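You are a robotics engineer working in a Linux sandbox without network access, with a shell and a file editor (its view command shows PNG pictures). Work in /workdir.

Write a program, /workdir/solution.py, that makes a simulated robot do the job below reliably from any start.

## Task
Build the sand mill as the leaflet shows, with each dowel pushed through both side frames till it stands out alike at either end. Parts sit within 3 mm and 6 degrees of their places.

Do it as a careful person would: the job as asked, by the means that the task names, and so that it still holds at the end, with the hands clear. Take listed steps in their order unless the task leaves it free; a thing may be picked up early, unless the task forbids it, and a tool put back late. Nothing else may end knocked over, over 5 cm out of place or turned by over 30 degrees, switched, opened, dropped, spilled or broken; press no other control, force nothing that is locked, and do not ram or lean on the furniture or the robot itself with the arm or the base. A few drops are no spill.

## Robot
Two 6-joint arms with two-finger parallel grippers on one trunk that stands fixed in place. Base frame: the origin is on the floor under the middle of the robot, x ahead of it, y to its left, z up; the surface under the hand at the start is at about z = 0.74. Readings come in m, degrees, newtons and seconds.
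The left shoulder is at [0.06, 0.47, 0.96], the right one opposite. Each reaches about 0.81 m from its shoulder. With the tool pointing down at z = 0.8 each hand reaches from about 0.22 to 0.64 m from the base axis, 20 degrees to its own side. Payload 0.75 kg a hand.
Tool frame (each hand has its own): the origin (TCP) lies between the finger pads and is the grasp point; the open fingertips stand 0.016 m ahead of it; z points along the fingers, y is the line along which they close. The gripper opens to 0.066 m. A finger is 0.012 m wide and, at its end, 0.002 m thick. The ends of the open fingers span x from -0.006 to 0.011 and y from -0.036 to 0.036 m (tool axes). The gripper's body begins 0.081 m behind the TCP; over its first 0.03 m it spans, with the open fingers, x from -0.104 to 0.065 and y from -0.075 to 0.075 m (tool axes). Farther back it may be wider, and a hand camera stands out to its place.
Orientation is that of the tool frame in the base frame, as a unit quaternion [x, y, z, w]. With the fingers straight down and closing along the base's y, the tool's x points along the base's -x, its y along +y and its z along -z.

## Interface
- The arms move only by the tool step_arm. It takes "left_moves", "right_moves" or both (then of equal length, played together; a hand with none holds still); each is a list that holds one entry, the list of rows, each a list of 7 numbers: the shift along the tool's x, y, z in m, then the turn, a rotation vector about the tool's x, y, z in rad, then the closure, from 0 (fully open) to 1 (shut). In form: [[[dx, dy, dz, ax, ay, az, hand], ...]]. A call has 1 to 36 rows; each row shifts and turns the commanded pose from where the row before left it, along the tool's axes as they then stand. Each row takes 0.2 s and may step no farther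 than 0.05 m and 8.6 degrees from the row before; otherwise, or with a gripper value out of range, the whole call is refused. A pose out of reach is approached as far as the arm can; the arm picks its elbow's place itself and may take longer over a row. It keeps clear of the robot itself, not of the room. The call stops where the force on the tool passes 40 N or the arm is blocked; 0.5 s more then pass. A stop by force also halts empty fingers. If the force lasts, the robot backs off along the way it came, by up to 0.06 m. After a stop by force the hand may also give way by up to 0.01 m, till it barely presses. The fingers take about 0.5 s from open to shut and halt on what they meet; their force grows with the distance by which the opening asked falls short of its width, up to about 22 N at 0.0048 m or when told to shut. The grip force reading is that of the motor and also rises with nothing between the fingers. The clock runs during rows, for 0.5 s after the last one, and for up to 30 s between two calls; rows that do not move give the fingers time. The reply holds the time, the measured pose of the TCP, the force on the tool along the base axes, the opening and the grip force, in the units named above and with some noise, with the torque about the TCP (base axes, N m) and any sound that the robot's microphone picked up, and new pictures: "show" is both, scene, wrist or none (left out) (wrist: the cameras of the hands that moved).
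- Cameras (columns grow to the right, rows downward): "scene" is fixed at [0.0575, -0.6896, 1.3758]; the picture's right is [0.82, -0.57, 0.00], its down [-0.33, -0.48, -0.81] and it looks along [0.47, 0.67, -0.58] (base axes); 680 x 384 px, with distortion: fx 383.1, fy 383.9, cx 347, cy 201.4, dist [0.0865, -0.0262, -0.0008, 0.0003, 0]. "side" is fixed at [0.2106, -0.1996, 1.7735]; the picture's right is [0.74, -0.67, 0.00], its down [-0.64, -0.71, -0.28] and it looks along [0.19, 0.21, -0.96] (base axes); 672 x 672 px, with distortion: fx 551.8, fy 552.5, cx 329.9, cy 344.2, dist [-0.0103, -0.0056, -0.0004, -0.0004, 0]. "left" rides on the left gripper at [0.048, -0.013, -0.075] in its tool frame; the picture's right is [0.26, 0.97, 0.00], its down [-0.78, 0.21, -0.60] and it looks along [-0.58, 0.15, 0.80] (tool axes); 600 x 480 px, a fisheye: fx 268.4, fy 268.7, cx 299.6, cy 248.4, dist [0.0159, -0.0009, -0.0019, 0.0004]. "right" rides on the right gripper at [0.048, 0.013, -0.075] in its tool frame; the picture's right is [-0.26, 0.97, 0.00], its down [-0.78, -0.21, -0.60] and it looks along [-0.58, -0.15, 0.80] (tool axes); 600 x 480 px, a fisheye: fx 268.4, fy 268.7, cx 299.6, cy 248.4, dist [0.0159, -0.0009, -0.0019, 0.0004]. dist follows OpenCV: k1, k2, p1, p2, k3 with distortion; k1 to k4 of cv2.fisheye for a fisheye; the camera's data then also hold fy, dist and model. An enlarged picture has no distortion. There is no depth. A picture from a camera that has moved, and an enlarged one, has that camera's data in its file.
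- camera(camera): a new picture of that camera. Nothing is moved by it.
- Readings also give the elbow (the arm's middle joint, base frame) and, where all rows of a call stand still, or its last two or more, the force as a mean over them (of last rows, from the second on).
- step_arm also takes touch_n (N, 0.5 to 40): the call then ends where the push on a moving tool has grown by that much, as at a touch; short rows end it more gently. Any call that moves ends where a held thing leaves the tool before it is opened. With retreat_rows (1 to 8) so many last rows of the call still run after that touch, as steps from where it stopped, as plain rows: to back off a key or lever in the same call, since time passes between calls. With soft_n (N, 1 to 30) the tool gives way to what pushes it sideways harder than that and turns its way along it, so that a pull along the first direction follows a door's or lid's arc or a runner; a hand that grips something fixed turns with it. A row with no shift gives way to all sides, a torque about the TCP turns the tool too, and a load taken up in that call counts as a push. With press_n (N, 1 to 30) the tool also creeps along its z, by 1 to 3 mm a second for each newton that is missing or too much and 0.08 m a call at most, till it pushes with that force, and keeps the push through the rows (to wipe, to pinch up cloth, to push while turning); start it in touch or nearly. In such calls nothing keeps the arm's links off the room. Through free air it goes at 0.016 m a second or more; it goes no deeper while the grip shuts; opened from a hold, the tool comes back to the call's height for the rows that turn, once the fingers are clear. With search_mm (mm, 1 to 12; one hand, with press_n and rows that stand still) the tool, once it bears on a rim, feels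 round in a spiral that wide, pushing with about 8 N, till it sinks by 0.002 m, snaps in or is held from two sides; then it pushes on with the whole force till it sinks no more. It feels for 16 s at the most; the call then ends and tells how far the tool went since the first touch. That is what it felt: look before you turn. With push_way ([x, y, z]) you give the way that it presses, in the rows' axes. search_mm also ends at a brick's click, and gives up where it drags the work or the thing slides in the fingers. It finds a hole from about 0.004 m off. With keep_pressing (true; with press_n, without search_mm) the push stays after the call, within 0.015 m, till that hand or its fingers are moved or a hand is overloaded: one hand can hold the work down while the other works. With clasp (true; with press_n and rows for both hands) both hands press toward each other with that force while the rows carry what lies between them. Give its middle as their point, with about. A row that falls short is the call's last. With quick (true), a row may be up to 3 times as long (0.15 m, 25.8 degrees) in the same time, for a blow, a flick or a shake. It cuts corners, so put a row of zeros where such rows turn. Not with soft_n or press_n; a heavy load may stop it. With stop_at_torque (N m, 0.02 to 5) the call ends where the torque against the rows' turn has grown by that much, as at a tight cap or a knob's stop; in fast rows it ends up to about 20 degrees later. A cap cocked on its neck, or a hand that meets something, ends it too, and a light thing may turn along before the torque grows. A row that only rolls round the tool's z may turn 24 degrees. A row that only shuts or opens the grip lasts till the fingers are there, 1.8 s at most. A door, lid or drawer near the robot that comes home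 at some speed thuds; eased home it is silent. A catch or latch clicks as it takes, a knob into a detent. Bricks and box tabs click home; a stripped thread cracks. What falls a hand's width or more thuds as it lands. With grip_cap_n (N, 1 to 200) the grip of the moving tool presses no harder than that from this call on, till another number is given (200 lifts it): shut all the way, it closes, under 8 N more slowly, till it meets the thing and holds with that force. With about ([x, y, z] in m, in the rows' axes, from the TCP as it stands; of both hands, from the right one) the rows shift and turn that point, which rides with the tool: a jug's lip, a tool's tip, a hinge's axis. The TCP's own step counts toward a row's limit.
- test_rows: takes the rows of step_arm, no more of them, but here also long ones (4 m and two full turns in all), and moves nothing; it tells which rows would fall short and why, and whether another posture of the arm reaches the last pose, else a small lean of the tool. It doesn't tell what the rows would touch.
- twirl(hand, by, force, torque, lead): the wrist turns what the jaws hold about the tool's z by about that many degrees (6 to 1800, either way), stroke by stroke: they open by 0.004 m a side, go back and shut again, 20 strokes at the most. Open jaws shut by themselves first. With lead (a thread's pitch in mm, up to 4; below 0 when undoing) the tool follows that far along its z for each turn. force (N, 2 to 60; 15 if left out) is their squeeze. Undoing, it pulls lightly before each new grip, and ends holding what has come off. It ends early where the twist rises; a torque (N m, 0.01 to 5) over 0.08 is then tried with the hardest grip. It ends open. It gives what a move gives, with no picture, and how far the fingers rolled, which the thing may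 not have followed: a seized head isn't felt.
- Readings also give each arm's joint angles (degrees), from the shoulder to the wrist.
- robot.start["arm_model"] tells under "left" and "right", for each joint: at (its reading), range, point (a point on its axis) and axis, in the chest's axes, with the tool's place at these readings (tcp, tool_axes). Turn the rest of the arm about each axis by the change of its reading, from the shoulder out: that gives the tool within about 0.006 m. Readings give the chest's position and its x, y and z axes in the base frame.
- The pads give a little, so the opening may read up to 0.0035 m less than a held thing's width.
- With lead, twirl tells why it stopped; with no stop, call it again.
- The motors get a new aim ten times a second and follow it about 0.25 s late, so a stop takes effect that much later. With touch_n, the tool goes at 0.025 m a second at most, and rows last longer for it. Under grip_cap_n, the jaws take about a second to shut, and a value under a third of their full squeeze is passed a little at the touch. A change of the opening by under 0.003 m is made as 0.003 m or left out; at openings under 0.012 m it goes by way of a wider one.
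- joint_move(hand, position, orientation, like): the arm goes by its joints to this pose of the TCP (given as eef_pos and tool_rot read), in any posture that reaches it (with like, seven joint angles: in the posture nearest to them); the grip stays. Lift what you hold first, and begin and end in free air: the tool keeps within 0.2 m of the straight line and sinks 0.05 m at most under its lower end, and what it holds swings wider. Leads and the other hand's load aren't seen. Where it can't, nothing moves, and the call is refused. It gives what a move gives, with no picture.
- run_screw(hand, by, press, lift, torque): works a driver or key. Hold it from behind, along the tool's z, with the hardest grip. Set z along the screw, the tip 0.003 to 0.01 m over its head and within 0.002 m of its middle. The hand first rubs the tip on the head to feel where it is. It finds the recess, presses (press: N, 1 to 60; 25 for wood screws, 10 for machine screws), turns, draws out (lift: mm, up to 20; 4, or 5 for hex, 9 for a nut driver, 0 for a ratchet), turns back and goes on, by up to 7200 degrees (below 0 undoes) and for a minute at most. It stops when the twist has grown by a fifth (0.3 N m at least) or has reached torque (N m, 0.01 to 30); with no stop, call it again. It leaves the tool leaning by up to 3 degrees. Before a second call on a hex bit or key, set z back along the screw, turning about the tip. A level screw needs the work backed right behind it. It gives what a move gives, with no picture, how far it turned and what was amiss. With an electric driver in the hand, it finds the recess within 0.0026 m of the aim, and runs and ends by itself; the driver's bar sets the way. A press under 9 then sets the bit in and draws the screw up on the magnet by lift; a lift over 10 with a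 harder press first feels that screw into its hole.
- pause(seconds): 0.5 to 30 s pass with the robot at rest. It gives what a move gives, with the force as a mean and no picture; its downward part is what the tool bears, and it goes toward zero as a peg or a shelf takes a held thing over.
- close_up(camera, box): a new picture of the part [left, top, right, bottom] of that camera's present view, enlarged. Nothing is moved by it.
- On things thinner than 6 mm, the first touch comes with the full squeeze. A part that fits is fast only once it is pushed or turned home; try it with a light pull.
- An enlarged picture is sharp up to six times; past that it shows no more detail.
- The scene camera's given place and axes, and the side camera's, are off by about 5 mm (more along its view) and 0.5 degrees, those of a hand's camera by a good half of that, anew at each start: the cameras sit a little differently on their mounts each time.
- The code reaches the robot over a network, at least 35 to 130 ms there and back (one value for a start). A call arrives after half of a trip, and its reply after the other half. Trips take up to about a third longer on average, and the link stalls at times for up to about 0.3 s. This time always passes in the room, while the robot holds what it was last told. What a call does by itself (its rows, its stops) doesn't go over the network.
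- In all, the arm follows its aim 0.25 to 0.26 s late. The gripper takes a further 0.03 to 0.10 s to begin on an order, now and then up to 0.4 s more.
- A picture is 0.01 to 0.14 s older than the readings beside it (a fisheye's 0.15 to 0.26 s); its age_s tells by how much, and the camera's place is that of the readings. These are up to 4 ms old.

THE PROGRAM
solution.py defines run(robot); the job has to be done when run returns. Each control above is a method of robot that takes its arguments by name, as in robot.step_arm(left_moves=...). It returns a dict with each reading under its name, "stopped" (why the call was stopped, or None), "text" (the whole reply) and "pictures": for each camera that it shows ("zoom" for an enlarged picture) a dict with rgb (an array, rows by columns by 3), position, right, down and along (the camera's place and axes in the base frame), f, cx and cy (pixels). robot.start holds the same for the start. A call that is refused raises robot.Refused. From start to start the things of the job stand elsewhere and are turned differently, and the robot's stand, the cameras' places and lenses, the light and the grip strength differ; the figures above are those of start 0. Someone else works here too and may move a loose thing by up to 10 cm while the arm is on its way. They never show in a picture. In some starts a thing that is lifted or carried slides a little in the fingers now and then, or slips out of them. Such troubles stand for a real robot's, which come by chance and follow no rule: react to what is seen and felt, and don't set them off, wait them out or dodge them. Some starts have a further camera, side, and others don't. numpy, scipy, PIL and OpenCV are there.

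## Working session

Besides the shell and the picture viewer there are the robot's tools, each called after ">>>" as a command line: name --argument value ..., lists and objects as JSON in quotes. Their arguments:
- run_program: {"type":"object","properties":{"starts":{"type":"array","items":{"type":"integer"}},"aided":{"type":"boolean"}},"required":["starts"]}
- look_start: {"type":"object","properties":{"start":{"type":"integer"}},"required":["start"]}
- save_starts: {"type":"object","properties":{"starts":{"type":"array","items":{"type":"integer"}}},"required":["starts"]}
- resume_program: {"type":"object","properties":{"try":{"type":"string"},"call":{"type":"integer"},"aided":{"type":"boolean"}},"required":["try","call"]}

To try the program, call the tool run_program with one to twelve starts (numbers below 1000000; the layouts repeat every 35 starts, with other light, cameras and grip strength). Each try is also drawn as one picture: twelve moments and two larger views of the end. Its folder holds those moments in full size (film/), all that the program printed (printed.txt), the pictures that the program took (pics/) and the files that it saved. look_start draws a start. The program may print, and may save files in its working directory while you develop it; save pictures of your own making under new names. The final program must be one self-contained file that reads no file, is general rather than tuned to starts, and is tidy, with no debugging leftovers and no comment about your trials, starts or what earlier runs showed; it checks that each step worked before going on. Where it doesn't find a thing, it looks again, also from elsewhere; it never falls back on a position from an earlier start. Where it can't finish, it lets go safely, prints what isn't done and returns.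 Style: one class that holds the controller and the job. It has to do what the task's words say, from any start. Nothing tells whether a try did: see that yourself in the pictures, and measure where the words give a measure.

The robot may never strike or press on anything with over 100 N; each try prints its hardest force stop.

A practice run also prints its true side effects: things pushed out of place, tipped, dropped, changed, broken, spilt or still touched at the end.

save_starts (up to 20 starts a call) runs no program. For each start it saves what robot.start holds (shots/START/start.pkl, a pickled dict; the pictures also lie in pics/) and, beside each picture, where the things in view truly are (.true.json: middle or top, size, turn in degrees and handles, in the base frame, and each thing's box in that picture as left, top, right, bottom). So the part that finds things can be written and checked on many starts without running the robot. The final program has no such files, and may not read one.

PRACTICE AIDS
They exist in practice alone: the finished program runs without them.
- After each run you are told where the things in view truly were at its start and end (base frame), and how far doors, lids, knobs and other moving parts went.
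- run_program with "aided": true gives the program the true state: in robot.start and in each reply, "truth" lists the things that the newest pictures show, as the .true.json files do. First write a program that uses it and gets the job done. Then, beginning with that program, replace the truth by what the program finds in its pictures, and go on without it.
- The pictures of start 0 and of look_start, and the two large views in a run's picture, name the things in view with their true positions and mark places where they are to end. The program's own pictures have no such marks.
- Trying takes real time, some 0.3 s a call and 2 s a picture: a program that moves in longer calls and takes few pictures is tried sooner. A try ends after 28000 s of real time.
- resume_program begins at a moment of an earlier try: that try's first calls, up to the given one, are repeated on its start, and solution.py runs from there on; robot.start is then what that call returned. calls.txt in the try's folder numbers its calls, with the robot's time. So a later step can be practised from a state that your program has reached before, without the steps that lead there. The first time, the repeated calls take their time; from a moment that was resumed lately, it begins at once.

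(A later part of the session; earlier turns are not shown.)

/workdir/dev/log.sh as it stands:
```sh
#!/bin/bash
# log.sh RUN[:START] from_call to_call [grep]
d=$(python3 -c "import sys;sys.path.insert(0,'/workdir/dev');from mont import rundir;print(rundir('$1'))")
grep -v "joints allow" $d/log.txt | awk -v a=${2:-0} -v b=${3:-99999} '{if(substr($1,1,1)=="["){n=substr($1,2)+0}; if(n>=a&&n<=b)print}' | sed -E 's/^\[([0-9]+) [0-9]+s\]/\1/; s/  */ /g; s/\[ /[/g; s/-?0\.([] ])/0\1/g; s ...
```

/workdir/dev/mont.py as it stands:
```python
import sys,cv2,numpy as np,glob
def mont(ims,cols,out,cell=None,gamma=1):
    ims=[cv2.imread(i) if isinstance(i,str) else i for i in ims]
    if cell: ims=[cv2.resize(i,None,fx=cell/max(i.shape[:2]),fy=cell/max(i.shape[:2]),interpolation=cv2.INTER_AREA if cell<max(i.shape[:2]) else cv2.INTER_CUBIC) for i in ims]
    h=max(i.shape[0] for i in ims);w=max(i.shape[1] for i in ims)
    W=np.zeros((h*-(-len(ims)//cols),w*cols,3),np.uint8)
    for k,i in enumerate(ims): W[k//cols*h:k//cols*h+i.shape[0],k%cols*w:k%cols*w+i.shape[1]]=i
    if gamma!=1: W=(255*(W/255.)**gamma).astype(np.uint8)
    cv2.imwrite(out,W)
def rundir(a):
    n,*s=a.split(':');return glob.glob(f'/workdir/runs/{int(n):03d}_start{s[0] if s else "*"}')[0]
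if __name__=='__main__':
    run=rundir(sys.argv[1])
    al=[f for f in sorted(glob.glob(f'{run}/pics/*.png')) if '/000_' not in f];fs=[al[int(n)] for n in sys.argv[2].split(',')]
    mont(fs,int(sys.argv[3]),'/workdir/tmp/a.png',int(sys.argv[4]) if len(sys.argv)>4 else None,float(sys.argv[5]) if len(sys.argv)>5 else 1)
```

```bash
cd /workdir; cat src/a_head.py | sed -n 1,93p; cat src/e_core.py
```

```text
"""Builds the sand mill with two arms and their hand cameras.

Pictures are matched against models of the parts. One Kalman filter keeps the poses of all parts
together with the errors of both arms, so that each picture also calibrates the arm that took it.
"""
from functools import partial
from itertools import product

import cv2
import numpy as np
from scipy.sparse.csgraph import dijkstra
from scipy.spatial import ConvexHull
from scipy.spatial.transform import Rotation

cv2.setNumThreads(1)
MM = 1e-3
DEG = np.pi / 180
X, Y, Z = np.eye(3)
TABLE_TOP = 0.74


# ---------------------------------------------------------------- rigid motions
# Poses are 4 x 4 matrices; most of these functions also take stacks of them.

def spin(axis, angle):
    """The turn about axis 0, 1 or 2."""
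    turn = np.zeros(np.shape(angle) + (3, 3))
    a, b = (axis + 1) % 3, (axis + 2) % 3
    turn[..., axis, axis] = 1
    turn[..., a, a] = turn[..., b, b] = np.cos(angle)
    turn[..., b, a] = np.sin(angle)
    turn[..., a, b] = -turn[..., b, a]
    return turn


def pose(place=(0, 0, 0), turn=np.eye(3)):
    T = np.zeros(np.broadcast_shapes(np.shape(place)[:-1], turn.shape[:-2]) + (4, 4))
    T[..., :3, :3], T[..., :3, 3], T[..., 3, 3] = turn, place, 1
    return T


def shift(x=0, y=0, z=0):
    """A pure shift, given in millimetres."""
    return pose(np.stack(np.broadcast_arrays(x, y, z), -1) * MM)


def about(axis, degrees):
    return pose(turn=spin(axis, np.asarray(degrees) * DEG))


def inv(T):
    back = np.swapaxes(T[..., :3, :3], -1, -2)
    return pose(-(back @ T[..., :3, 3:])[..., 0], back)


def apply(T, points):
    moved = np.asarray(points) @ np.swapaxes(T[..., :3, :3], -1, -2)
    return moved + (T[..., :3, 3] if np.ndim(points) == 1 else T[..., None, :3, 3])


def exp(step):
    """The pose of a six-vector of shift and rotation vector."""
    return pose(step[..., :3], Rotation.from_rotvec(step[..., 3:]).as_matrix())


def log(T):
    return np.concatenate([T[..., :3, 3], Rotation.from_matrix(T[..., :3, :3]).as_rotvec()], -1)


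def adjoint(T):
    """Maps a small motion given in T's own axes to the axes that T is given in."""
    A = np.zeros((6, 6))
    A[:3, :3] = A[3:, 3:] = T[:3, :3]
    A[:3, 3:] = np.cross(T[:3, 3], T[:3, :3].T).T
    return A


def norm(v):
    return np.sqrt(np.einsum("...i,...i", v, v))


def unit(v):
    return v / np.maximum(norm(v), 1e-12)[..., None]


def nearest(turns, T):
    """The one of these turns that is most like the pose's."""
    return turns[np.einsum("kij,ij->k", turns[:, :3, :3], T[:3, :3]).argmax()]


def spread(mm, degrees):
    """A six-by-six covariance from deviations of place and turn (one value or three each)."""
    return np.diag(np.r_[np.broadcast_to(mm, 3) * MM, np.broadcast_to(degrees, 3) * DEG] ** 2)


# ---------------------------------------------------------------- the controller and the job

MODEL_ERROR = spread(0.15, 0.12)
CLEARANCE, LIFT = 22 * MM, 30 * MM
# Ever bolder searches for a route: waypoints, loss of room at an end, its gain with distance, clearance, risk to a load.
ROUTE_ROUNDS = ((70, 2 * MM, 0.15, CLEARANCE, 4), (140, 2 * MM, 0.08, 18 * MM, 5), (220, 3 * MM, 0.03, 14 * MM, 30))
EVIDENCE = 0.6
LIGHT_GRIP = 4


class Setback(Exception):
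    """A step didn't go as planned. The message may be followed by the name of a part that has to be looked for."""


class Failure(Exception):
    """The job can't be finished."""


class SandMill:
    def __init__(self, robot):
        self.robot = robot
        self.dice = np.random.default_rng(0)
        self.parent, self.local, self.block, self.kind = {}, {}, {}, {}
        self.cover = np.zeros((0, 0))
        self.q, self.opening, self.offsets = {}, {}, {}
        self.aim, self.closure, self.resting, self.firm = {}, {}, {}, set()
        self.shoulder, self.table_tone, self.lens = {}, {}, {}
        self.hold, self.gripped, self.grip_cap = {}, {}, dict.fromkeys(HANDS, 200)
        self.lost = set()
        self.frames, self.dowels, self.fitted = [], [], {}
        self.site, self.holder, self.first_side, self.reserved = None, None, 1, []
        self.table, self.unknown = ConvexHull(GROUND.reshape(-1, 3)[:, :2]).equations, 190
        start = robot.start
        for hand in HANDS:
            picture = start["pictures"][hand]
            axes = Rotation.from_matrix(np.array([picture[k] for k in ("right", "down", "along")]).T).as_matrix()
            shoulder = np.add(start["chest position"], start["arm_model"][hand]["point"][1])
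            self.shoulder[hand], self.offsets[hand], self.lens[hand] = shoulder, np.zeros(6), picture
            self.add(hand + " stand", None, pose(shoulder), spread(4, 0.4))
            self.add(hand + " arm", hand + " stand", np.eye(4), np.diag(([0.5, 0.5, 0.5, 2, 1.5, 2] * np.array(DEG)) ** 2))
            self.add(hand, hand + " arm", np.eye(4), spread(0.35, 0.1))
            self.q[hand] = self.posture(start, hand)
            mount = inv(pose(shoulder) @ forward(self.q[hand])) @ pose(picture["position"], axes)
            self.add(hand + " camera", hand, mount, spread((2.5, 2.5, 3.5), 0.35))
            self.aim[hand], self.closure[hand], self.resting[hand] = None, 0.0, self.q[hand]
        self.take(start)

    # ------------------------------------------------------------ what is known
    # Stands, arms, hands, cameras and parts form a tree of poses. Each has six numbers in the filter:
    # a small motion in its own axes or, for an arm, the errors of its six joints.

    def add(self, name, parent, T, doubt, kind=None):
        if name not in self.block:
            self.block[name] = slice(len(self.cover), len(self.cover) + 6)
            self.cover = np.pad(self.cover, (0, 6))
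        block = self.block[name]
        self.cover[block], self.cover[:, block] = 0, 0
        self.cover[block, block] = doubt
        self.parent[name], self.local[name] = parent, T
        if kind:
            self.kind[name] = kind

    def place(self, name):
        return np.eye(4) if name is None else self.place(self.parent[name]) @ self.local[name]

    def rates(self, name, seen_from=None):
        """How the pose of one thing, seen from another, changes with the numbers in the filter."""
        if name is None:
            return np.zeros((6, len(self.cover)))
        rates = adjoint(inv(self.local[name])) @ self.rates(self.parent[name])
        rates[:, self.block[name]] = jacobian(self.q[name[:-4]]) if name.endswith(" arm") else np.eye(6)
        if seen_from:
            rates -= adjoint(inv(self.place(name)) @ self.place(seen_from)) @ self.rates(seen_from)
        return rates

    def doubt(self, name, seen_from=None):
        rates = self.rates(name, seen_from)
        return rates @ self.cover @ rates.T

    def loosen(self, name, doubt):
        self.cover[self.block[name], self.block[name]] += doubt

    def learn(self, rates, matrix, vector):
        """Takes in a measurement, given as an information matrix and vector."""
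        across = self.cover @ rates.T
        gain = across @ np.linalg.inv(np.eye(len(rates)) + matrix @ rates @ across)
        self.cover = self.cover - gain @ matrix @ across.T
        self.cover = (self.cover + self.cover.T) / 2
        change = gain @ vector
        for name, block in self.block.items():
            if name.endswith(" arm"):
                self.offsets[name[:-4]] += change[block]
                self.local[name] = forward(self.q[name[:-4]] + self.offsets[name[:-4]])
            else:
                self.local[name] = self.local[name] @ exp(change[block])

    def assume(self, rates, changes, deviation):
        """Takes in something that has to be so: numbers that have these rates are to change by that much."""
        self.learn(rates, np.eye(len(rates)) / deviation ** 2, np.asarray(changes) / deviation ** 2)

    def attach(self, name, parent):
        """From now on the part moves with that parent."""
        change = np.eye(len(self.cover))
        change[self.block[name]] = self.rates(name, parent)
        self.local[name], self.parent[name] = inv(self.place(parent)) @ self.place(name), parent
        self.cover = change @ self.cover @ change.T

    def turn_round(self, name):
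        """Names the axes of a part that is the same both ways round the other way."""
        change = np.eye(len(self.cover))
        change[self.block[name], self.block[name]] = adjoint(about(2, 180))
        self.local[name], self.cover = self.local[name] @ about(2, 180), change @ self.cover @ change.T

    def held(self, hand):
        return next((name for name in self.kind if self.parent[name] == hand), None)

    def carried_by(self, name, carrier):
        return name is not None and (name == carrier or self.carried_by(self.parent[name], carrier))

    def posture(self, reply, hand):
        """The joint angles, made finer with the reading of the tool's pose."""
        q = np.delete(reply[hand + "_joint angles"], 2) * JOINT_SIGNS[hand] * DEG
        read = pose(reply[hand + "_eef_pos"] - self.shoulder[hand],
                    Rotation.from_quat(reply[hand + "_tool_rot"]).as_matrix())
        rates = jacobian(q)
        weighted = rates.T @ np.linalg.inv(spread(0.1, 0.04))
        return q + np.linalg.solve(weighted @ rates + np.eye(6) / (0.035 * DEG) ** 2,
                                   weighted @ log(inv(forward(q)) @ read))

    def take(self, reply):
        """Takes in the readings. What is left of an arm's error fades as the arm moves on."""
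        self.reply = reply
        for hand in HANDS:
            q, block = self.posture(reply, hand), self.block[hand]
            keep = np.exp(-np.abs(q - self.q[hand]).sum() / 0.8)
            self.cover[block] *= keep
            self.cover[:, block] *= keep
            self.loosen(hand, (1 - keep ** 2) * spread(0.35, 0.1) + spread(0.05, 0.015))
            self.local[hand] = exp(keep * log(self.local[hand]))
            self.local[hand + " arm"] = forward(q + self.offsets[hand])
            self.q[hand], self.opening[hand] = q, reply[hand + "_opening"] / MM

    def joints(self, hand, T):
        """The joint readings at which the tool truly has that pose."""
        return backward(inv(self.place(hand + " stand")) @ T @ inv(self.local[hand])) - self.offsets[hand]

    def tool(self, hand, q):
        return self.place(hand + " stand") @ forward(q + self.offsets[hand]) @ self.local[hand]

    # ------------------------------------------------------------ moving the arms

    def anchor(self, hand):
        """Sets the commanded pose anew where it isn't known, at the place where the arm is."""
        aim = aims_for(self.q[hand], 0)
        self.take(self.robot.joint_move(hand=hand, position=(aim[:3, 3] + self.shoulder[hand]).tolist(),
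                                        orientation=Rotation.from_matrix(aim[:3, :3]).as_quat().tolist()))
        self.aim[hand], self.resting[hand] = aim, self.q[hand]

    def send(self, aims, **options):
        """Plays poses for one or both hands. An arm that has none is asked to stay where it is;
        if it creeps away from there, its commanded pose must lie farther that way."""
        count = max(len(poses) for poses in aims.values())
        moves, self.firm = {}, self.firm - {*aims}
        for hand in (hand for hand in HANDS if hand not in self.firm):
            if hand not in aims and self.resting[hand] is not None:
                creep = log(inv(forward(self.resting[hand])) @ forward(self.q[hand]))
                if options or self.aim[hand] is None or norm(creep[:3]) < 0.7 * MM:
                    continue
                self.aim[hand] = self.aim[hand] @ exp(creep * 1.5 * MM / norm(creep[:3]))
                say('   creep',hand,creep[:3]/MM)
            if self.aim[hand] is None:
                self.anchor(hand)
            poses = aims[hand] if hand in aims else aims_for(self.q[hand][None], 0)
            poses = np.concatenate([self.aim[hand][None], poses, np.repeat(poses[-1:], count - len(poses), 0)])
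            moves[hand + "_moves"] = [np.c_[log(inv(poses[:-1]) @ poses[1:]), [self.closure[hand]] * count].tolist()]
            self.aim[hand], self.resting[hand] = poses[-1], None if hand in aims else self.q[hand]
        self.take(self.robot.step_arm(**moves, **options))
        if self.reply["stopped"]:
            self.aim, self.resting, self.firm = dict.fromkeys(HANDS), dict(self.q), set()
            raise Setback(f"the arm {self.reply['stopped']}")

    def follow(self, hand, path, speed=1.0, free=True, stay=False, retry=True):
        """Runs from the present posture along a path of postures, starting and ending softly, if need be ready to stay there.
        Where the tool comes to rest in free air tells how far off the commanded pose is."""
        path = np.vstack([self.q[hand], path])
        lengths = pace(path, speed)
        if lengths[-1] > 30:
            path = resample(path, lengths, np.linspace(0, lengths[-1], 81))
            self.follow(hand, path[1:41], speed, free)
            return self.follow(hand, path[41:], speed, free)
        ramp = 1 + int(np.ceil(min(2.5, np.sqrt(lengths[-1]))))
        rate = np.convolve(np.ones(int(np.ceil(lengths[-1] + 1e-6))), np.ones(ramp))
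        rows = resample(path, lengths, np.r_[0, np.cumsum(rate)] / rate.sum() * lengths[-1])
        way = np.clip(np.diff(rows, axis=0) * (rate.sum() / rate)[:, None] / (0.08 * DEG), -1, 1)
        aims = aims_for(rows[1:], way)[[*range(len(way)), *[-1] * (3 if stay else 1)]]
        self.send({hand: np.concatenate([aims, aims_for(rows[-1:], 0)]) if stay else aims})
        self.resting[hand] = self.q[hand] if stay else None
        miss = log(inv(forward(path[-1])) @ forward(self.q[hand]))
        if free and (norm(miss[:3]) > 8 * MM or norm(miss[3:]) > 3 * DEG):
            self.aim[hand] = None
            say('   short',hand,miss[:3]/MM,self.q[hand]/DEG)
            if not retry or norm(miss[:3]) > 25 * MM:
                raise Setback(f"the {hand} arm fell short")
            return self.follow(hand, path[-1:], 0.3, free, stay, False)
        if free:
            limit = np.repeat([2 * MM, 0.4 * DEG], 3)
            self.aim[hand] = self.aim[hand] @ exp((0.3 if lengths[-1] > 3 else 0.12) * np.clip(miss, -limit, limit))

    def line(self, hand, T, speed=1.0, free=True, stay=False):
        path = self.joints(hand, straight(self.place(hand), T, 12))
        if not np.isfinite(path).all() or np.abs(np.diff(path, axis=0)).max() > 25 * DEG:
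            raise Setback("a straight move leads out of reach")
        self.follow(hand, path[1:], speed, free, stay)

    def trim(self, hand, T, mm=1.2, speed=0.3):
        """A short move through free air, repeated while the tool comes to rest farther off than that."""
        for _ in range(4):
            if norm((self.place(hand) - T)[:3, 3]) > mm * MM or norm(log(inv(T) @ self.place(hand))[3:]) > mm * DEG:
                self.line(hand, T, speed)

    def set_opening(self, hand, opening, rows=2):
        """Stands still with the fingers that many millimetres apart (None: as they are)."""
        if opening is not None:
            self.closure[hand] = float(np.clip(1 - opening / FULL_OPENING, 0, 1))
        self.send({hand: np.repeat(aims_for(self.q[hand][None], 0), rows, 0)})
        self.resting[hand] = self.q[hand]

    def stand_firm(self, hand, T):
        """Leaves a hand commanded to that pose, so that it resists a push instead of settling where it is pushed to."""
        self.send({hand: aims_for(self.joints(hand, T)[None], 0)})
        self.firm.add(hand)

    def play(self, hand, tools):
        """Runs a hand through a few poses that lie close together, one a row."""
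        q = np.vstack([self.q[hand], self.joints(hand, tools)])
        if not np.abs(np.diff(q, axis=0)).max() < 6 * DEG:
            raise Setback("a small move leads out of reach")
        self.send({hand: aims_for(q[1:], np.clip(np.diff(q, axis=0) / (0.05 * DEG), -1, 1))[[*range(len(tools)), -1]]})

    def limit_grip(self, hand, newtons):
        """Held lightly, a part can turn between the pads and follow the hole that it is pushed into."""
        if self.grip_cap[hand] == newtons:
            return
        if self.resting[OTHER[hand]] is None and OTHER[hand] not in self.firm:
            self.set_opening(OTHER[hand], None, 1)
        self.send({hand: np.repeat(aims_for(self.q[hand][None], 0), 2, 0)}, grip_cap_n=newtons)
        self.resting[hand], self.grip_cap[hand] = self.q[hand], newtons

    def press(self, hand, force):
        """Leans on what the tool touches with that force (base axes), and eases off again."""
        q = self.q[hand]
        lean = COMPLIANCE * (jacobian(q)[:3].T @ (force @ self.place(hand)[:3, :3]))
        share = np.array([0.2, 0.4, 0.6, 0.8, 1, 1, 1])[:, None]
        self.send({hand: aims_for(q + share * lean, np.clip(lean / (0.3 * DEG), -1, 1))})
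        self.set_opening(hand, None)
```

```bash
cd /workdir; W=170 dev/log.sh 042:67 240 318 | grep -vE "(base|frame .) +[0-9]" | grep -vE " m[0-9]+ p[0-9]+ .z? (base|frame|tray)" | head -90; grep -n -A12 "def wheel" src/b_shapes.py; grep -n "COMPLIANCE\|HUB_REACH\|CIRCLES\|SHORT" src/*.py | head
```

```text
241 centred 0.9 [-0.1 0 -0.1] [-0.43 -0.37 0.44]
241 limit_grip left 4
242 -> left tcp [469.89 61. 814.44] open 9.3 F [1.2, -0.2, -0.2] grip 5.9
242 line_up left 81 ['base', 'frame 1', 'frame 2']
242 creep right [-0.31 0.85 -0.13]
244 m244 p86 r dowel 4 0.91/0.90 n68 s1 [0.3 0 0.2 0.1 0 -0.1]
245 m247 p87 rz dowel 4: None
246 m251 p88 l dowel 4 0.91/0.75 n98 s1 [-0.2 0.1 -0.1 0.1 0 0.1]
247 m255 p89 lz dowel 4 0.78/0.58 n51 s1 [0 0 0.2 0 0 0 ]
247 lined up 2.27 ((2.58), (79.33))
247 creep right [0.36 -1.47 -0.84]
249 m259 p90 r dowel 4 0.89/0.63 n75 s1 [0.1 -0.3 0.3 0.1 0 0 ]
250 m262 p91 rz dowel 4 0.91/0.86 n18 s1 [-0.1 0 -0.2 -0.1 0 0 ]
251 m266 p92 l dowel 4 0.91/0.80 n98 s2 [-0.2 0.2 -0.1 0 0 0 ]
252 m270 p93 lz dowel 4 0.78/0.58 n51 s1 [0 0 0.2 0 0 -0.1]
252 lined up 1.00 ((0.90), (80.38))
253 advance 6.9 -> 6.7 aside 0.2 [0.4, 0.2, -0.9]
253 creep right [-0.11 0.68 -0.68]
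254 advance 3.7 -> 4.6 aside 0.9 [-2.4, 2.9, 1.3]
255 advance 1.6 -> 3.0 aside 1.4 [-2.7, 1.6, 1.3]
256 advance 0.0 -> 1.7 aside 1.3 [-3.9, 1.6, 2.1]
257 advance 0.0 -> -0.3 aside 0.6 [-1.2, 1.6, 0.5]
258 m274 p94 r dowel 4 0.92/0.90 n67 s0 [0.1 -0.2 0 -0.2 0 -0.3]
259 m278 p95 l dowel 4 0.83/0.61 n88 s1 [-0.2 0.2 -0.1 0.1 0 0.1]
259 ENTERED 0.39 71.92
259 push_home left
260 m282 p96 r yellow 0.70/0.61 n106 s0 [0 0.1 0 0 0 0 ]
264 creep left [0.42 -0.65 -0.19]
267 centred 0.95 [-0.1 0.1 0 ] [0.01 -0.38 -0.03]
268 feed r0.0 [2.6 -69.8 0.5 -0.1 -0.5 0 ] [-3.2, 2.6, 0.8] [0.4, 1.1, -1.6]
269 feed r0.0 [2.1 -66.5 0.7 -0.3 -0.9 -0.1] [0.1, 0.5, -1.8] [0.5, -0.5, 1.2]
270 feed r0.0 [1.1 -62.8 0.3 -0.3 -0.5 -0.1] [-1.3, 2.0, -1.0] [0.8, 0.6, -0.3]
271 m286 p97 r dowel 4 0.90/0.83 n58 s0 [-0.1 0.1 0 -0.2 0 0.5]
272 m290 p98 l dowel 4 0.80/0.57 n78 s2 [-0.7 0.1 0.3 0.7 0 0.9]
272 FED 0 left 41.7 [0.7 -63.1 0.2 0.1 0.8] [-0.1 1.4 0.5] [-0.9 0 ] [406.5 -64.1 -18.2]
273 feed r0.0 [0.8 -60.6 0.3 0.1 -0.4 0.7] [-1.7, 2.1, -0.7] [0.7, -0.4, 0.0]
274 feed r0.0 [1.5 -58.8 0.2 0 -0.4 0.7] [-3.0, 1.1, 1.9] [0.6, 0.1, -0.6]
275 feed r0.0 [1.5 -56.6 0.4 0.1 -0.5 0.7] [-2.2, 2.1, 1.6] [0.9, -0.3, -0.4]
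276 m294 p99 r dowel 4 0.92/0.91 n50 s0 [-0.1 -0.1 -0.1 -0.3 0 0.3]
277 m298 p100 l dowel 4 0.76/0.50 n73 s1 [-0.4 0.2 0.2 0.4 0 0.4]
277 FED 0 left 35.1 [0.6 -56.1 0.1 0.1 1.1] [0.2 1. 0.6] [0.1 0.1] [406.3 -64. -18.1]
278 feed r0.0 [0.7 -54.6 -0.3 0.1 -0.2 1.3] [-0.7, 0.1, -0.3] [-0.2, -0.2, -0.1]
279 m302 p101 r dowel 4 0.92/0.91 n48 s1 [0.4 -0.3 0.1 0 0 -0.8]
280 m306 p102 l dowel 4 0.80/0.53 n71 s1 [-0.1 0.2 -0.1 -0.1 0 -0.1]
280 FED 0 left 33.8 [0.3 -55.2 0 0 0.4] [0 1.5 0.7] [-0.8 0 ] [406.5 -64.1 -18.2]
282 m310 p103 r dowel 4 0.92/0.91 n48 s0 [0.1 0.2 -0.1 0 0 0.1]
283 m314 p104 l dowel 4 0.80/0.54 n73 s0 [0.1 0 -0.2 -0.1 0 0 ]
285 regripped 0.21 40.30
286 feed r0.0 [-0.6 -54.9 0.6 0 -0.6 0.6] [-2.1, 1.9, 0.3] [0.7, 0.4, -0.9]
287 feed r0.0 [-0.1 -54.1 0.3 -0.1 -0.5 0.6] [-1.3, 2.3, 2.5] [-0.2, 0.6, 1.4]
288 m318 p105 r dowel 4 0.92/0.91 n47 s1 [0.4 -0.4 0.2 0 0 -0.9]
289 m322 p106 l dowel 4 0.79/0.56 n68 s0 [0.2 0.2 -0.2 -0.3 0 -0.4]
289 FED 1 left 33.7 [-0.1 -54.2 0.2 -0.2 -0.5] [1.3 1. 1.2] [1. 0] [406.3 -64. -18.2]
291 m326 p107 r dowel 4 0.92/0.91 n47 s0 [-0.2 0 -0.2 -0.4 0 0.5]
292 m330 p108 l dowel 4 0.75/0.46 n69 s0 [0.3 0.1 -0.3 -0.4 0 -0.5]
294 m334 p109 r yellow 0.61/0.27 n95 s14 [2.1 0.3 -2.2 3.5 0.5 -0.9]
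298 creep left [0.6 -0.18 -0.47]
301 centred 0.95 [0 0 0.1] [0.44 0.21 -0.58]
302 feed r1.2 [3. -53.6 -1.9 -1.4 -0.8 -0.3] [-0.3, 2.0, 1.9] [1.3, 1.3, -0.6]
303 m338 p110 r dowel 4 0.89/0.70 n42 s0 [-0.4 0.1 0.3 0.4 0 0.7]
304 m342 p111 l dowel 4 0.88/0.70 n67 s3 [-1.5 -0.2 1.2 1.8 -0.1 2.2]
304 FED 2 left 33.7 [1.2 -53.2 -1. 0.9 2.9] [0.9 -0.8 -0.7] [2.9 -0.1] [406.6 -64. -18.2]
304 creep right [-0.74 -1.07 0.47]
305 creep right [1.07 0.95 0.15]
307 m346 p112 r dowel 4 0.83/0.56 n42 s0 [0.2 0.1 -0.3 -0.3 0 -0.2]
308 m350 p113 l dowel 4 0.77/0.53 n69 s2 [0.9 0.1 -0.8 -1.1 -0.1 -1.1]
314 regripped -0.10 39.69
315 feed r0.0 [1.7 -54.2 -0.6 -0.6 -0.5 1.3] [-3.3, 4.0, 3.3] [-0.4, -0.4, 0.2]
316 m354 p114 r dowel 4 0.89/0.69 n44 s0 [0.4 0 0.3 0.3 0 -0.4]
317 m358 p115 l dowel 4 0.87/0.67 n68 s0 [-0.3 0 0.2 0.4 0 0.5]
317 FED 3 left 34.7 [0.7 -54.3 -0.3 0.1 1.4] [0.5 -0.2 -0.3] [2.8 -0.1] [406.4 -63.9 -18.2]
180:def wheel_shape(colour):
181-    """Eight paddles on a hub. The clear discs beside them hardly show in a picture."""
182-    rows, hub = [], turned((10, -20), (10, 20), sides=8)
183-    solids = [hub]
184-    for k in range(8):
185-        out, across = spin(2, 45 * k * DEG)[:, :2].T
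186-        for s in (1, -1):
187-            flank, tip = (across * s, 15, colour), (out, 2, colour)
188-            inner, outer = 13 * out + 1.1 * s * across, 27.7 * out + 1.1 * s * across
189-            rows.append(straight_edge(outer - 17 * Z, outer + 17 * Z, flank, tip, 4))
190-            rows += [straight_edge(inner + 17 * e * Z, outer + 17 * e * Z, flank, (e * Z, 2, colour), 4) for e in (1, -1)]
191-        solids.append(block(0, 27.7, -1.1, 1.1, -17, 17) @ spin(2, 45 * k * DEG).T)
192-    profile = [(5.5, -18), (7, -20), (10, -20), (10, 20), (7, 20), (5.5, 18)]
src/d_arm.py:15:COMPLIANCE = np.array([0.2, 0.165, 0.143, 0.5, 0.5, 0.5]) * DEG
src/d_arm.py:77:    return forward(q - torque * COMPLIANCE + way * friction)
src/d_holds.py:73:SHORT = 10
src/d_holds.py:74:PUSHING = shift(y=-SHORT) @ HOLDS["dowel"]["tool"][0]
src/d_holds.py:76:CIRCLES = (0, 0, 1.2, 0, 1.8, 2.4, 0, 1.2, 1.8)
src/d_holds.py:78:HUB_REACH = 1.5
src/e_core.py:254:        lean = COMPLIANCE * (jacobian(q)[:3].T @ (force @ self.place(hand)[:3, :3]))
src/i_job.py:15:        turns, short = symmetries(self.kind[name], 5), shift(y=-SHORT * (name in self.dowels))
src/i_job.py:126:        along = (self.place("base") - goal())[:3, 3] @ way - HUB_REACH * MM
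src/i_job.py:138:        pushed = (self.place(wheel) - self.place("base"))[:3, 3] @ way + HUB_REACH * MM
```

```bash
cd /workdir; cat src/d_holds.py; sed -n 1,75p src/d_arm.py
```

```text
# ---------------------------------------------------------------- ways to hold the parts

SLACK = 14


def pinches(points, closing, way, width, bite, tilts, cost=0.0, rolls=(0, 180)):
    """Holds that close along an axis on one of these points. The fingers come along the given way, or
    tilted about that axis, and their tips reach past the point by the bite."""
    axes = pose(turn=np.column_stack([np.cross(closing, way), closing, way]))
    pad = np.array([3.5, 0, 16 - bite])
    return [(shift(*point) @ axes @ about(1, tilt) @ about(2, roll) @ shift(*-pad), width, pad * MM, cost)
            for point in points for tilt in tilts for roll in rolls]


def hold_set(kind, holds, axis=None, flip=None):
    """Keeps the holds in which the hand is clear of the part. A round part has an axis; flip is an axis
    about which half a turn leaves the part as it was."""
    own = boxes_of([(SHAPES[kind], np.eye(4))])
    kept = []
    for hold in holds:
        balls = hand_balls("left", min(hold[1] + SLACK, FULL_OPENING))
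        if (box_gaps(apply(hold[0], balls[:, :3]), own) - balls[:, 3]).min() > 1.5 * MM:
            kept.append(hold)
    return dict(zip(("tool", "width", "pad", "cost"), map(np.array, zip(*kept))), axis=axis, flip=flip)


def symmetries(kind, step=10):
    holds = HOLDS[kind]
    turns = np.eye(4)[None] if holds["axis"] is None else about(holds["axis"], np.arange(0, 360, step))
    return turns if holds["flip"] is None else np.concatenate([turns, turns @ about(holds["flip"], 180)])


def wheel_holds(kind):
    return hold_set(kind, pinches([(0, 0, 22)], Y, -Z, 38, 6, [0], rolls=[0])
                    + pinches([(0, -16, 0)], X, Y, 56, 8, (0, 20, 40), 1), axis=1, flip=2)


def cup_holds(kind, height, bite):
    return hold_set(kind, pinches([(0, 0, height)], X, -Z, 54, bite, range(0, 181, 15)), axis=2)


# The dowel's first hold is the one that it is pushed in with: at its very end, the camera facing its tip.
HOLDS = {
    "base": hold_set("base", pinches([(0, 37.8, -5)], Y, -Z, 36.4, 4, range(-45, 46, 15))
                     + pinches([(-25, 37.8, -5), (25, 37.8, -5)], Y, -Z, 36.4, 4, range(-45, 46, 15), 1.5)
                     + pinches([(78.3, 0, -5)], X, -Z, 47.4, 4, range(-45, 46, 15), 1.5), flip=2),
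    "tray": hold_set("tray", pinches([(0, 0, 21.5)], Y, -Z, 38, 4.5, range(-60, 61, 15))
                     + pinches([(-32, 0, 21), (32, 0, 21)], Y, -Z, 38, 5, range(-60, 61, 30), 1)
                     + pinches([(52.7, 0, 23)], X, -Z, 2.6, 5, range(-45, 46, 15), 2)
                     + pinches([(-32, 0, 8), (32, 0, 8)], Y, Z, 38, 5, (-30, 0, 30), 1)
                     + pinches([(-32, 16, 13.5), (32, 16, 13.5)], Z, -Y, 27, 5, (-30, 0, 30), 1), flip=2),
    "frame": hold_set("frame", pinches([(-10, 0, 90)], Y, -Z, 6, 8, range(-30, 46, 15))
                      + pinches([(-42, 0, 92), (10, 0, 52)], Y, -Z, 6, 8, range(-30, 46, 15), 1)
                      + pinches([(-74, 0, 120), (74, 0, 120), (-74, 0, 60), (74, 0, 60)], Y, -Z, 6, 8, range(-90, 91, 45), 2)
                      + [hold for way in (Y, -Y) for hold in pinches([(5, 0, 51.5)], Z, way, 31, 1.5, (-20, 0, 20), 5)
                         + pinches([(74, 0, 90)], X, way, 32, 1.5, (-20, 0, 20), 6)]),
    "deck": hold_set("deck", pinches([(0, 0, 3)], Y, -Z, 54, 6, range(-45, 46, 15))
                     + pinches([(-25, 0, 3), (25, 0, 3)], Y, -Z, 54, 6, range(-45, 46, 15), 1)
                     + pinches([(-14, 22, 3), (-14, -22, 3)], Y, -Z, 10.5, 4, (-20, 0, 20), 2)
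                     + [hold for way in (Z, -Z) for hold in
                        pinches([(-28, 0, 3), (0, 0, 3), (28, 0, 3)], Y, way, 54, 1.5, (0,), 4)]),
    "dowel": hold_set("dowel", pinches([(0, -40.5, 0)], X, -Z, 10, 6.5, [57], rolls=[0])
                      + pinches([(0, 12, 0)], X, -Z, 10, 5, range(-30, 31, 15), 0.3)
                      + pinches([(0, 40, 0)], X, -Z, 10, 5, range(-30, 31, 15), 0.6)
                      + pinches([(0, 25, 0)], X, -Z, 10, 3, range(-30, 31, 15), 1), axis=1, flip=2),
    "yellow": wheel_holds("yellow"), "red": wheel_holds("red"),
    "hopper": cup_holds("hopper", 36, 6), "sieve": cup_holds("sieve", 14, 4)}
# The poses of the tool whose shut fingertips touch the middle of a dowel's end.
FINGERTIPS = shift(y=-48) @ pose(turn=HOLDS["dowel"]["tool"][0, :3, :3]) @ about(1, [0, -20, -10, 10]) @ shift(-8, 0, -16)
# A dowel is gripped till it is about so many millimetres short of its place.
SHORT = 10
PUSHING = shift(y=-SHORT) @ HOLDS["dowel"]["tool"][0]
# At each new try after a stall, a dowel's rear end circles by so many millimetres.
CIRCLES = (0, 0, 1.2, 0, 1.8, 2.4, 0, 1.2, 1.8)
# A wheel waits for its dowel so many millimetres off the middle, its hub close behind the nearer frame.
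HUB_REACH = 1.5
# How a frame moves as it leans by one degree in its slots.
LEANING = adjoint(shift(z=-6)) @ np.r_[0, 0, 0, X * DEG]


def straddles(xs, middle, height, opening):
    """Braces from above with open fingers: the tool's pose on the base, for a push along its y; the opening; a cost."""
    return [(shift(x, middle, height) @ about(1, tilt) @ about(0, 180) @ about(2, roll) @ shift(-3.5, 0, -16), opening, 0)
            for x in xs for tilt in range(-30, 31, 15) for roll in (0, 180)]


def props():
    """Braces with shut fingertips against the posts of the far frame."""
    tools = pointing(*np.array(np.meshgrid((-130, -110, -90, -70, -50), (60, 80), (0, 90, 180, 270))).reshape(3, -1))
    foremost = apply(tools, block(-5.5, 5.5, -2, 2, 0, 0))[..., 1].min(1)
    return [(shift(x, 28 - y, 116) @ tool @ shift(-3.5, 0, -16), 0, 2) for x in (-74, 74) for tool, y in zip(tools, foremost)]


# Bare frames are held by two tabs, each with one finger; once the deck joins them, one touch holds both.
BRACES = {decked: [np.array(column) for column in zip(*braces)] for decked, braces in (
    (False, straddles((-74, 74), 6, 157, 45.6)), (True, straddles((-35, 0, 35), -5.3, 139, FULL_OPENING) + props()))}


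# ---------------------------------------------------------------- the arms

HANDS = ("left", "right")
OTHER = {"left": "right", "right": "left"}
SIDE = {"left": 1, "right": -1}
JOINT_SIGNS = {"left": np.array([-1, 1, 1, -1, 1, -1]), "right": np.ones(6)}
# The range that is used: inside the stops, and clear of a straight elbow and a straight wrist.
JOINT_LOW = np.array([-100, -99, 22, -170, 15, -170]) * DEG
JOINT_HIGH = np.array([100, 66, 170, 170, 121, 170]) * DEG
UPPER_ARM, FOREARM, HAND = np.array([0.05955, 0, 0.3]), 0.3, 0.1997
FULL_OPENING = 66
PARKED = {hand: np.array([15 * SIDE[hand], -45, 115, 0, 75, 0]) * DEG for hand in HANDS}
COMPLIANCE = np.array([0.2, 0.165, 0.143, 0.5, 0.5, 0.5]) * DEG


def chain(q):
    """Each joint's axes, the elbow, the wrist and the tool's pose, all seen from the shoulder."""
    turns = [spin(2, q[..., 0])]
    for joint, axis in enumerate((1, 1, 2, 1, 2), 1):
        turns.append(turns[-1] @ spin(axis, q[..., joint]))
    elbow = turns[1] @ UPPER_ARM
    wrist = elbow + FOREARM * turns[2][..., 2]
    return turns, elbow, wrist, pose(wrist + HAND * turns[5][..., 2], turns[5])


def forward(q):
    return chain(q)[3]


def jacobian(q):
    """How the tool moves, in its own axes, with each joint."""
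    turns, elbow, wrist, T = chain(q)
    axes = np.array([turn[:, axis] for turn, axis in zip(turns, (2, 1, 1, 2, 1, 2))])
    levers = T[:3, 3] - np.array([0 * elbow, 0 * elbow, elbow, wrist, wrist, wrist])
    return np.c_[np.cross(axes, levers) @ T[:3, :3], axes @ T[:3, :3]].T


def backward(T):
    """The posture for a pose of the tool; not a number where the arm is too short."""
    wrist = T[..., :3, 3] - HAND * T[..., :3, 2]
    upper, kink = norm(UPPER_ARM), np.arctan2(UPPER_ARM[0], UPPER_ARM[2])
    cosine = (norm(wrist) ** 2 - upper ** 2 - FOREARM ** 2) / (2 * upper * FOREARM)
    bend = np.arccos(np.where(np.abs(cosine) < 1, cosine, np.nan))
    waist = np.arctan2(wrist[..., 1], wrist[..., 0])
    shoulder = (np.arctan2(norm(wrist[..., :2]), wrist[..., 2]) - kink
                - np.arctan2(FOREARM * np.sin(bend), upper + FOREARM * np.cos(bend)))
    M = spin(1, -shoulder - bend - kink) @ spin(2, -waist) @ T[..., :3, :3]
    return np.stack([waist, shoulder, bend + kink, np.arctan2(M[..., 1, 2], M[..., 0, 2]),
                     np.arccos(np.clip(M[..., 2, 2], -1, 1)), np.arctan2(M[..., 2, 1], -M[..., 2, 0])], -1)


def wrist_reach(q):
    """How far the wrist is ahead of the waist's axis; right over it, the waist's angle would be undefined."""
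    return UPPER_ARM[0] * np.cos(q[..., 1]) + UPPER_ARM[2] * np.sin(q[..., 1]) + FOREARM * np.sin(q[..., 1] + q[..., 2])


def strain(q):
    """A cost that grows toward the ends of the joints' range; infinite beyond them."""
    room = np.minimum(q - JOINT_LOW, JOINT_HIGH - q) / (np.array([20, 12, 25, 25, 20, 25]) * DEG)
    room[..., 0] = np.minimum(room[..., 0], (wrist_reach(q) - 0.07) / 0.04)
    room = np.nan_to_num(room, nan=-1)
    return np.where(room.min(-1) < 0, np.inf, (np.maximum(1 - room, 0) ** 2).sum(-1))


def aims_for(q, way):
    """The poses to ask for, so that the soft joints, which sag and stick, come to these postures going that way."""
    turns, elbow, wrist, T = chain(q)
    weights = ((elbow / 2, 7.8, 2), ((elbow + wrist) / 2, 6.9, 4), (0.55 * wrist + 0.45 * T[..., :3, 3], 7.8, 6))
    torque = np.zeros(q.shape)
    for joint, (axis, pivot) in enumerate(((1, 0), (1, elbow), (2, wrist), (1, wrist)), 1):
        for place, weight, joints in weights:
            if joint < joints:
                torque[..., joint] -= weight * np.cross(turns[joint][..., axis], place - pivot)[..., 2]
```

```bash
cd /workdir; sed -n 75,80p src/d_arm.py; sed -n 180,222p src/b_shapes.py; cat dev/show.py; cat dev/over.py; ls runs/042_start67 | head -30; ls runs/042_start67/pics | sed -n '1,5p;100,110p'
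```

```text
                torque[..., joint] -= weight * np.cross(turns[joint][..., axis], place - pivot)[..., 2]
    friction = (np.abs(torque) * [0, 0.118, 0.11, 0, 0, 0] + [0.16, -0.02, 0, 0.1, 0.17, 0.12]) * DEG
    return forward(q - torque * COMPLIANCE + way * friction)


def finger_section(depth):
def wheel_shape(colour):
    """Eight paddles on a hub. The clear discs beside them hardly show in a picture."""
    rows, hub = [], turned((10, -20), (10, 20), sides=8)
    solids = [hub]
    for k in range(8):
        out, across = spin(2, 45 * k * DEG)[:, :2].T
        for s in (1, -1):
            flank, tip = (across * s, 15, colour), (out, 2, colour)
            inner, outer = 13 * out + 1.1 * s * across, 27.7 * out + 1.1 * s * across
            rows.append(straight_edge(outer - 17 * Z, outer + 17 * Z, flank, tip, 4))
            rows += [straight_edge(inner + 17 * e * Z, outer + 17 * e * Z, flank, (e * Z, 2, colour), 4) for e in (1, -1)]
        solids.append(block(0, 27.7, -1.1, 1.1, -17, 17) @ spin(2, 45 * k * DEG).T)
    profile = [(5.5, -18), (7, -20), (10, -20), (10, 20), (7, 20), (5.5, 18)]
    wheel = turned_shape(profile, (1, 2, 3, 4), colour, solids, UPRIGHT, rows, [hub, turned((28, -19), (28, 19))])
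    return dict(wheel, pane=np.array([17, 2, 28]) * MM)


def board_shape(length, width, thick, radius, height):
    rim = outline(-length / 2, length / 2, -width / 2, width / 2, radius)
    rows = cut_edges(rim, [(thick, 1), (0, -1)], thick, WOOD, BROWN, gap=6)
    return shape(rows, [block(1 - length / 2, length / 2 - 1, 1 - width / 2, width / 2 - 1, 0, thick)],
                 bulk=[block(-length / 2, length / 2, -width / 2, width / 2, 0, height)])


def rest_shape():
    """The dowels' rest: a board between two notched rails."""
    rails = [(-90, 90, 25, 31), (-90, 90, -31, -25)]
    return shape([], [block(-88, 88, -25, 25, 0, 4)] + [block(*rail, 0, 9) for rail in rails],
                 bulk=[block(-88, 88, -25, 25, 0, 4)] + [block(*rail, 0, 16) for rail in rails])


def leaflet_shape():
    rows = cut_edges(outline(0, 350, -206.5, 206.5), [(0, 1)], 1, WHITE, WHITE, width=20, gap=12)
    return shape(rows, [block(0, 350, -206, 206, -30, 0)], stand=about(1, -43))


WHEELS = ("yellow", "red")
HOLES = {"low axle": (24, 54), "high axle": (-26, 94), "low pin": (74, 151.8), "high pin": (-74, 151.8)}
SHAPES = {"base": base_shape(), "tray": tray_shape(), "frame": frame_shape(), "deck": deck_shape(),
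          "dowel": dowel_shape(), "hopper": hopper_shape(), "sieve": sieve_shape(),
          "yellow": wheel_shape(YELLOW), "red": wheel_shape(RED), "rack": board_shape(196, 96, 18, 8, 18),
          "cradle": board_shape(160, 60, 4, 5, 10), "rest": rest_shape(), "leaflet": leaflet_shape(),
          "prop": shape([], [block(-60, 60, -25, 25, 0, 11)])}
"""show.py RUN[:START] m1,m2,.. cols [cell]: overlays of logged matches (guess yellow, fit magenta) -> tmp/a.png"""
import sys
exec(open('/workdir/dev/lib.py').read())
from mont import rundir
FORMS=dict(SHAPES,f1=FINGERS[1],f2=FINGERS[-1],pl=PALMS['left'],pr=PALMS['right'],link=LINK)
def pic(run,n):
    fs=sorted((f for f in glob.glob(run+'/pics/*.png') if '/000_' not in f),key=lambda f:int(f.split('/')[-1].split('_')[0]))
    p=pickle.load(open(run+'/pics.pkl','rb'))[n];p['rgb']=cv2.imread(fs[n-1])[:,:,::-1].copy();return p
def load(run,k):
    M=pickle.load(open(run+'/matches.pkl','rb'))[k];p=pic(run,M['pic'])
    p['tone']=tones(p['rgb'])-p['table']+np.float32([0,0,0 if p.get('model')=='fisheye' else .2])
    return M,p,[(FORMS[n]['solids'],T,m) for n,T,m in M['screens']]
if __name__=='__main__':
    run=rundir(sys.argv[1]);ims=[]
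    for k in sys.argv[2].split(','):
        M,p,scr=load(run,int(k.strip('gwr')));T=M['guess'] if 'g' in k or M['pose'] is None else M['pose']
        im=draw(p,[] if 'r' in k else [(SHAPES[M['kind']],T,scr)],2,'w' not in k).copy();cv2.putText(im,k,(5,25),0,.9,(0,255,0),2);ims.append(im)
    mont(ims,int(sys.argv[3]),'/workdir/tmp/a.png',int(sys.argv[4]) if len(sys.argv)>4 else 600,.8)
"""over.py RUN:START m1,m2 cols cell kinds: draws the believed poses of other things (screens) of those kinds"""
import sys
sys.path.insert(0,'/workdir/dev')
from show import *
run=rundir(sys.argv[1]);ims=[]
for k in sys.argv[2].split(','):
    M,p,scr=load(run,int(k))
    im=draw(p,[(SHAPES[n],T,[]) for n,T,m in M['screens'] if n in sys.argv[5].split(',')],2,False).copy();cv2.putText(im,k,(5,25),0,.9,(0,255,0),2);ims.append(im)
mont(ims,int(sys.argv[3]),'/workdir/tmp/a.png',int(sys.argv[4]),.8)
calls.txt
film
film.png
log.txt
matches.pkl
pics
pics.pkl
printed.txt
servo.pkl
solution.py
state_1053_recover.pkl
state_110_seat.pkl
state_1272_recover.pkl
state_1457_recover.pkl
state_157_seat.pkl
state_1681_recover.pkl
state_1895_recover.pkl
state_20_place_base.pkl
state_20_survey.pkl
state_380_axle.pkl
state_584_recover.pkl
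state_64_seat.pkl
state_829_recover.pkl
000_left.json
000_left.png
000_right.json
000_right.png
000_scene.json
1057_left.png
1060_right.json
1060_right.png
1061_left.json
1061_left.png
1068_right.json
1068_right.png
1075_right.json
1075_right.png
1076_left.json
1076_left.png
```

```bash
cd /workdir; export OMP_NUM_THREADS=1 OPENBLAS_NUM_THREADS=1; python3 dev/show.py 042:67 282r,302r,306r,334r,342r,358r 3 640
```

```text
(no output)
```

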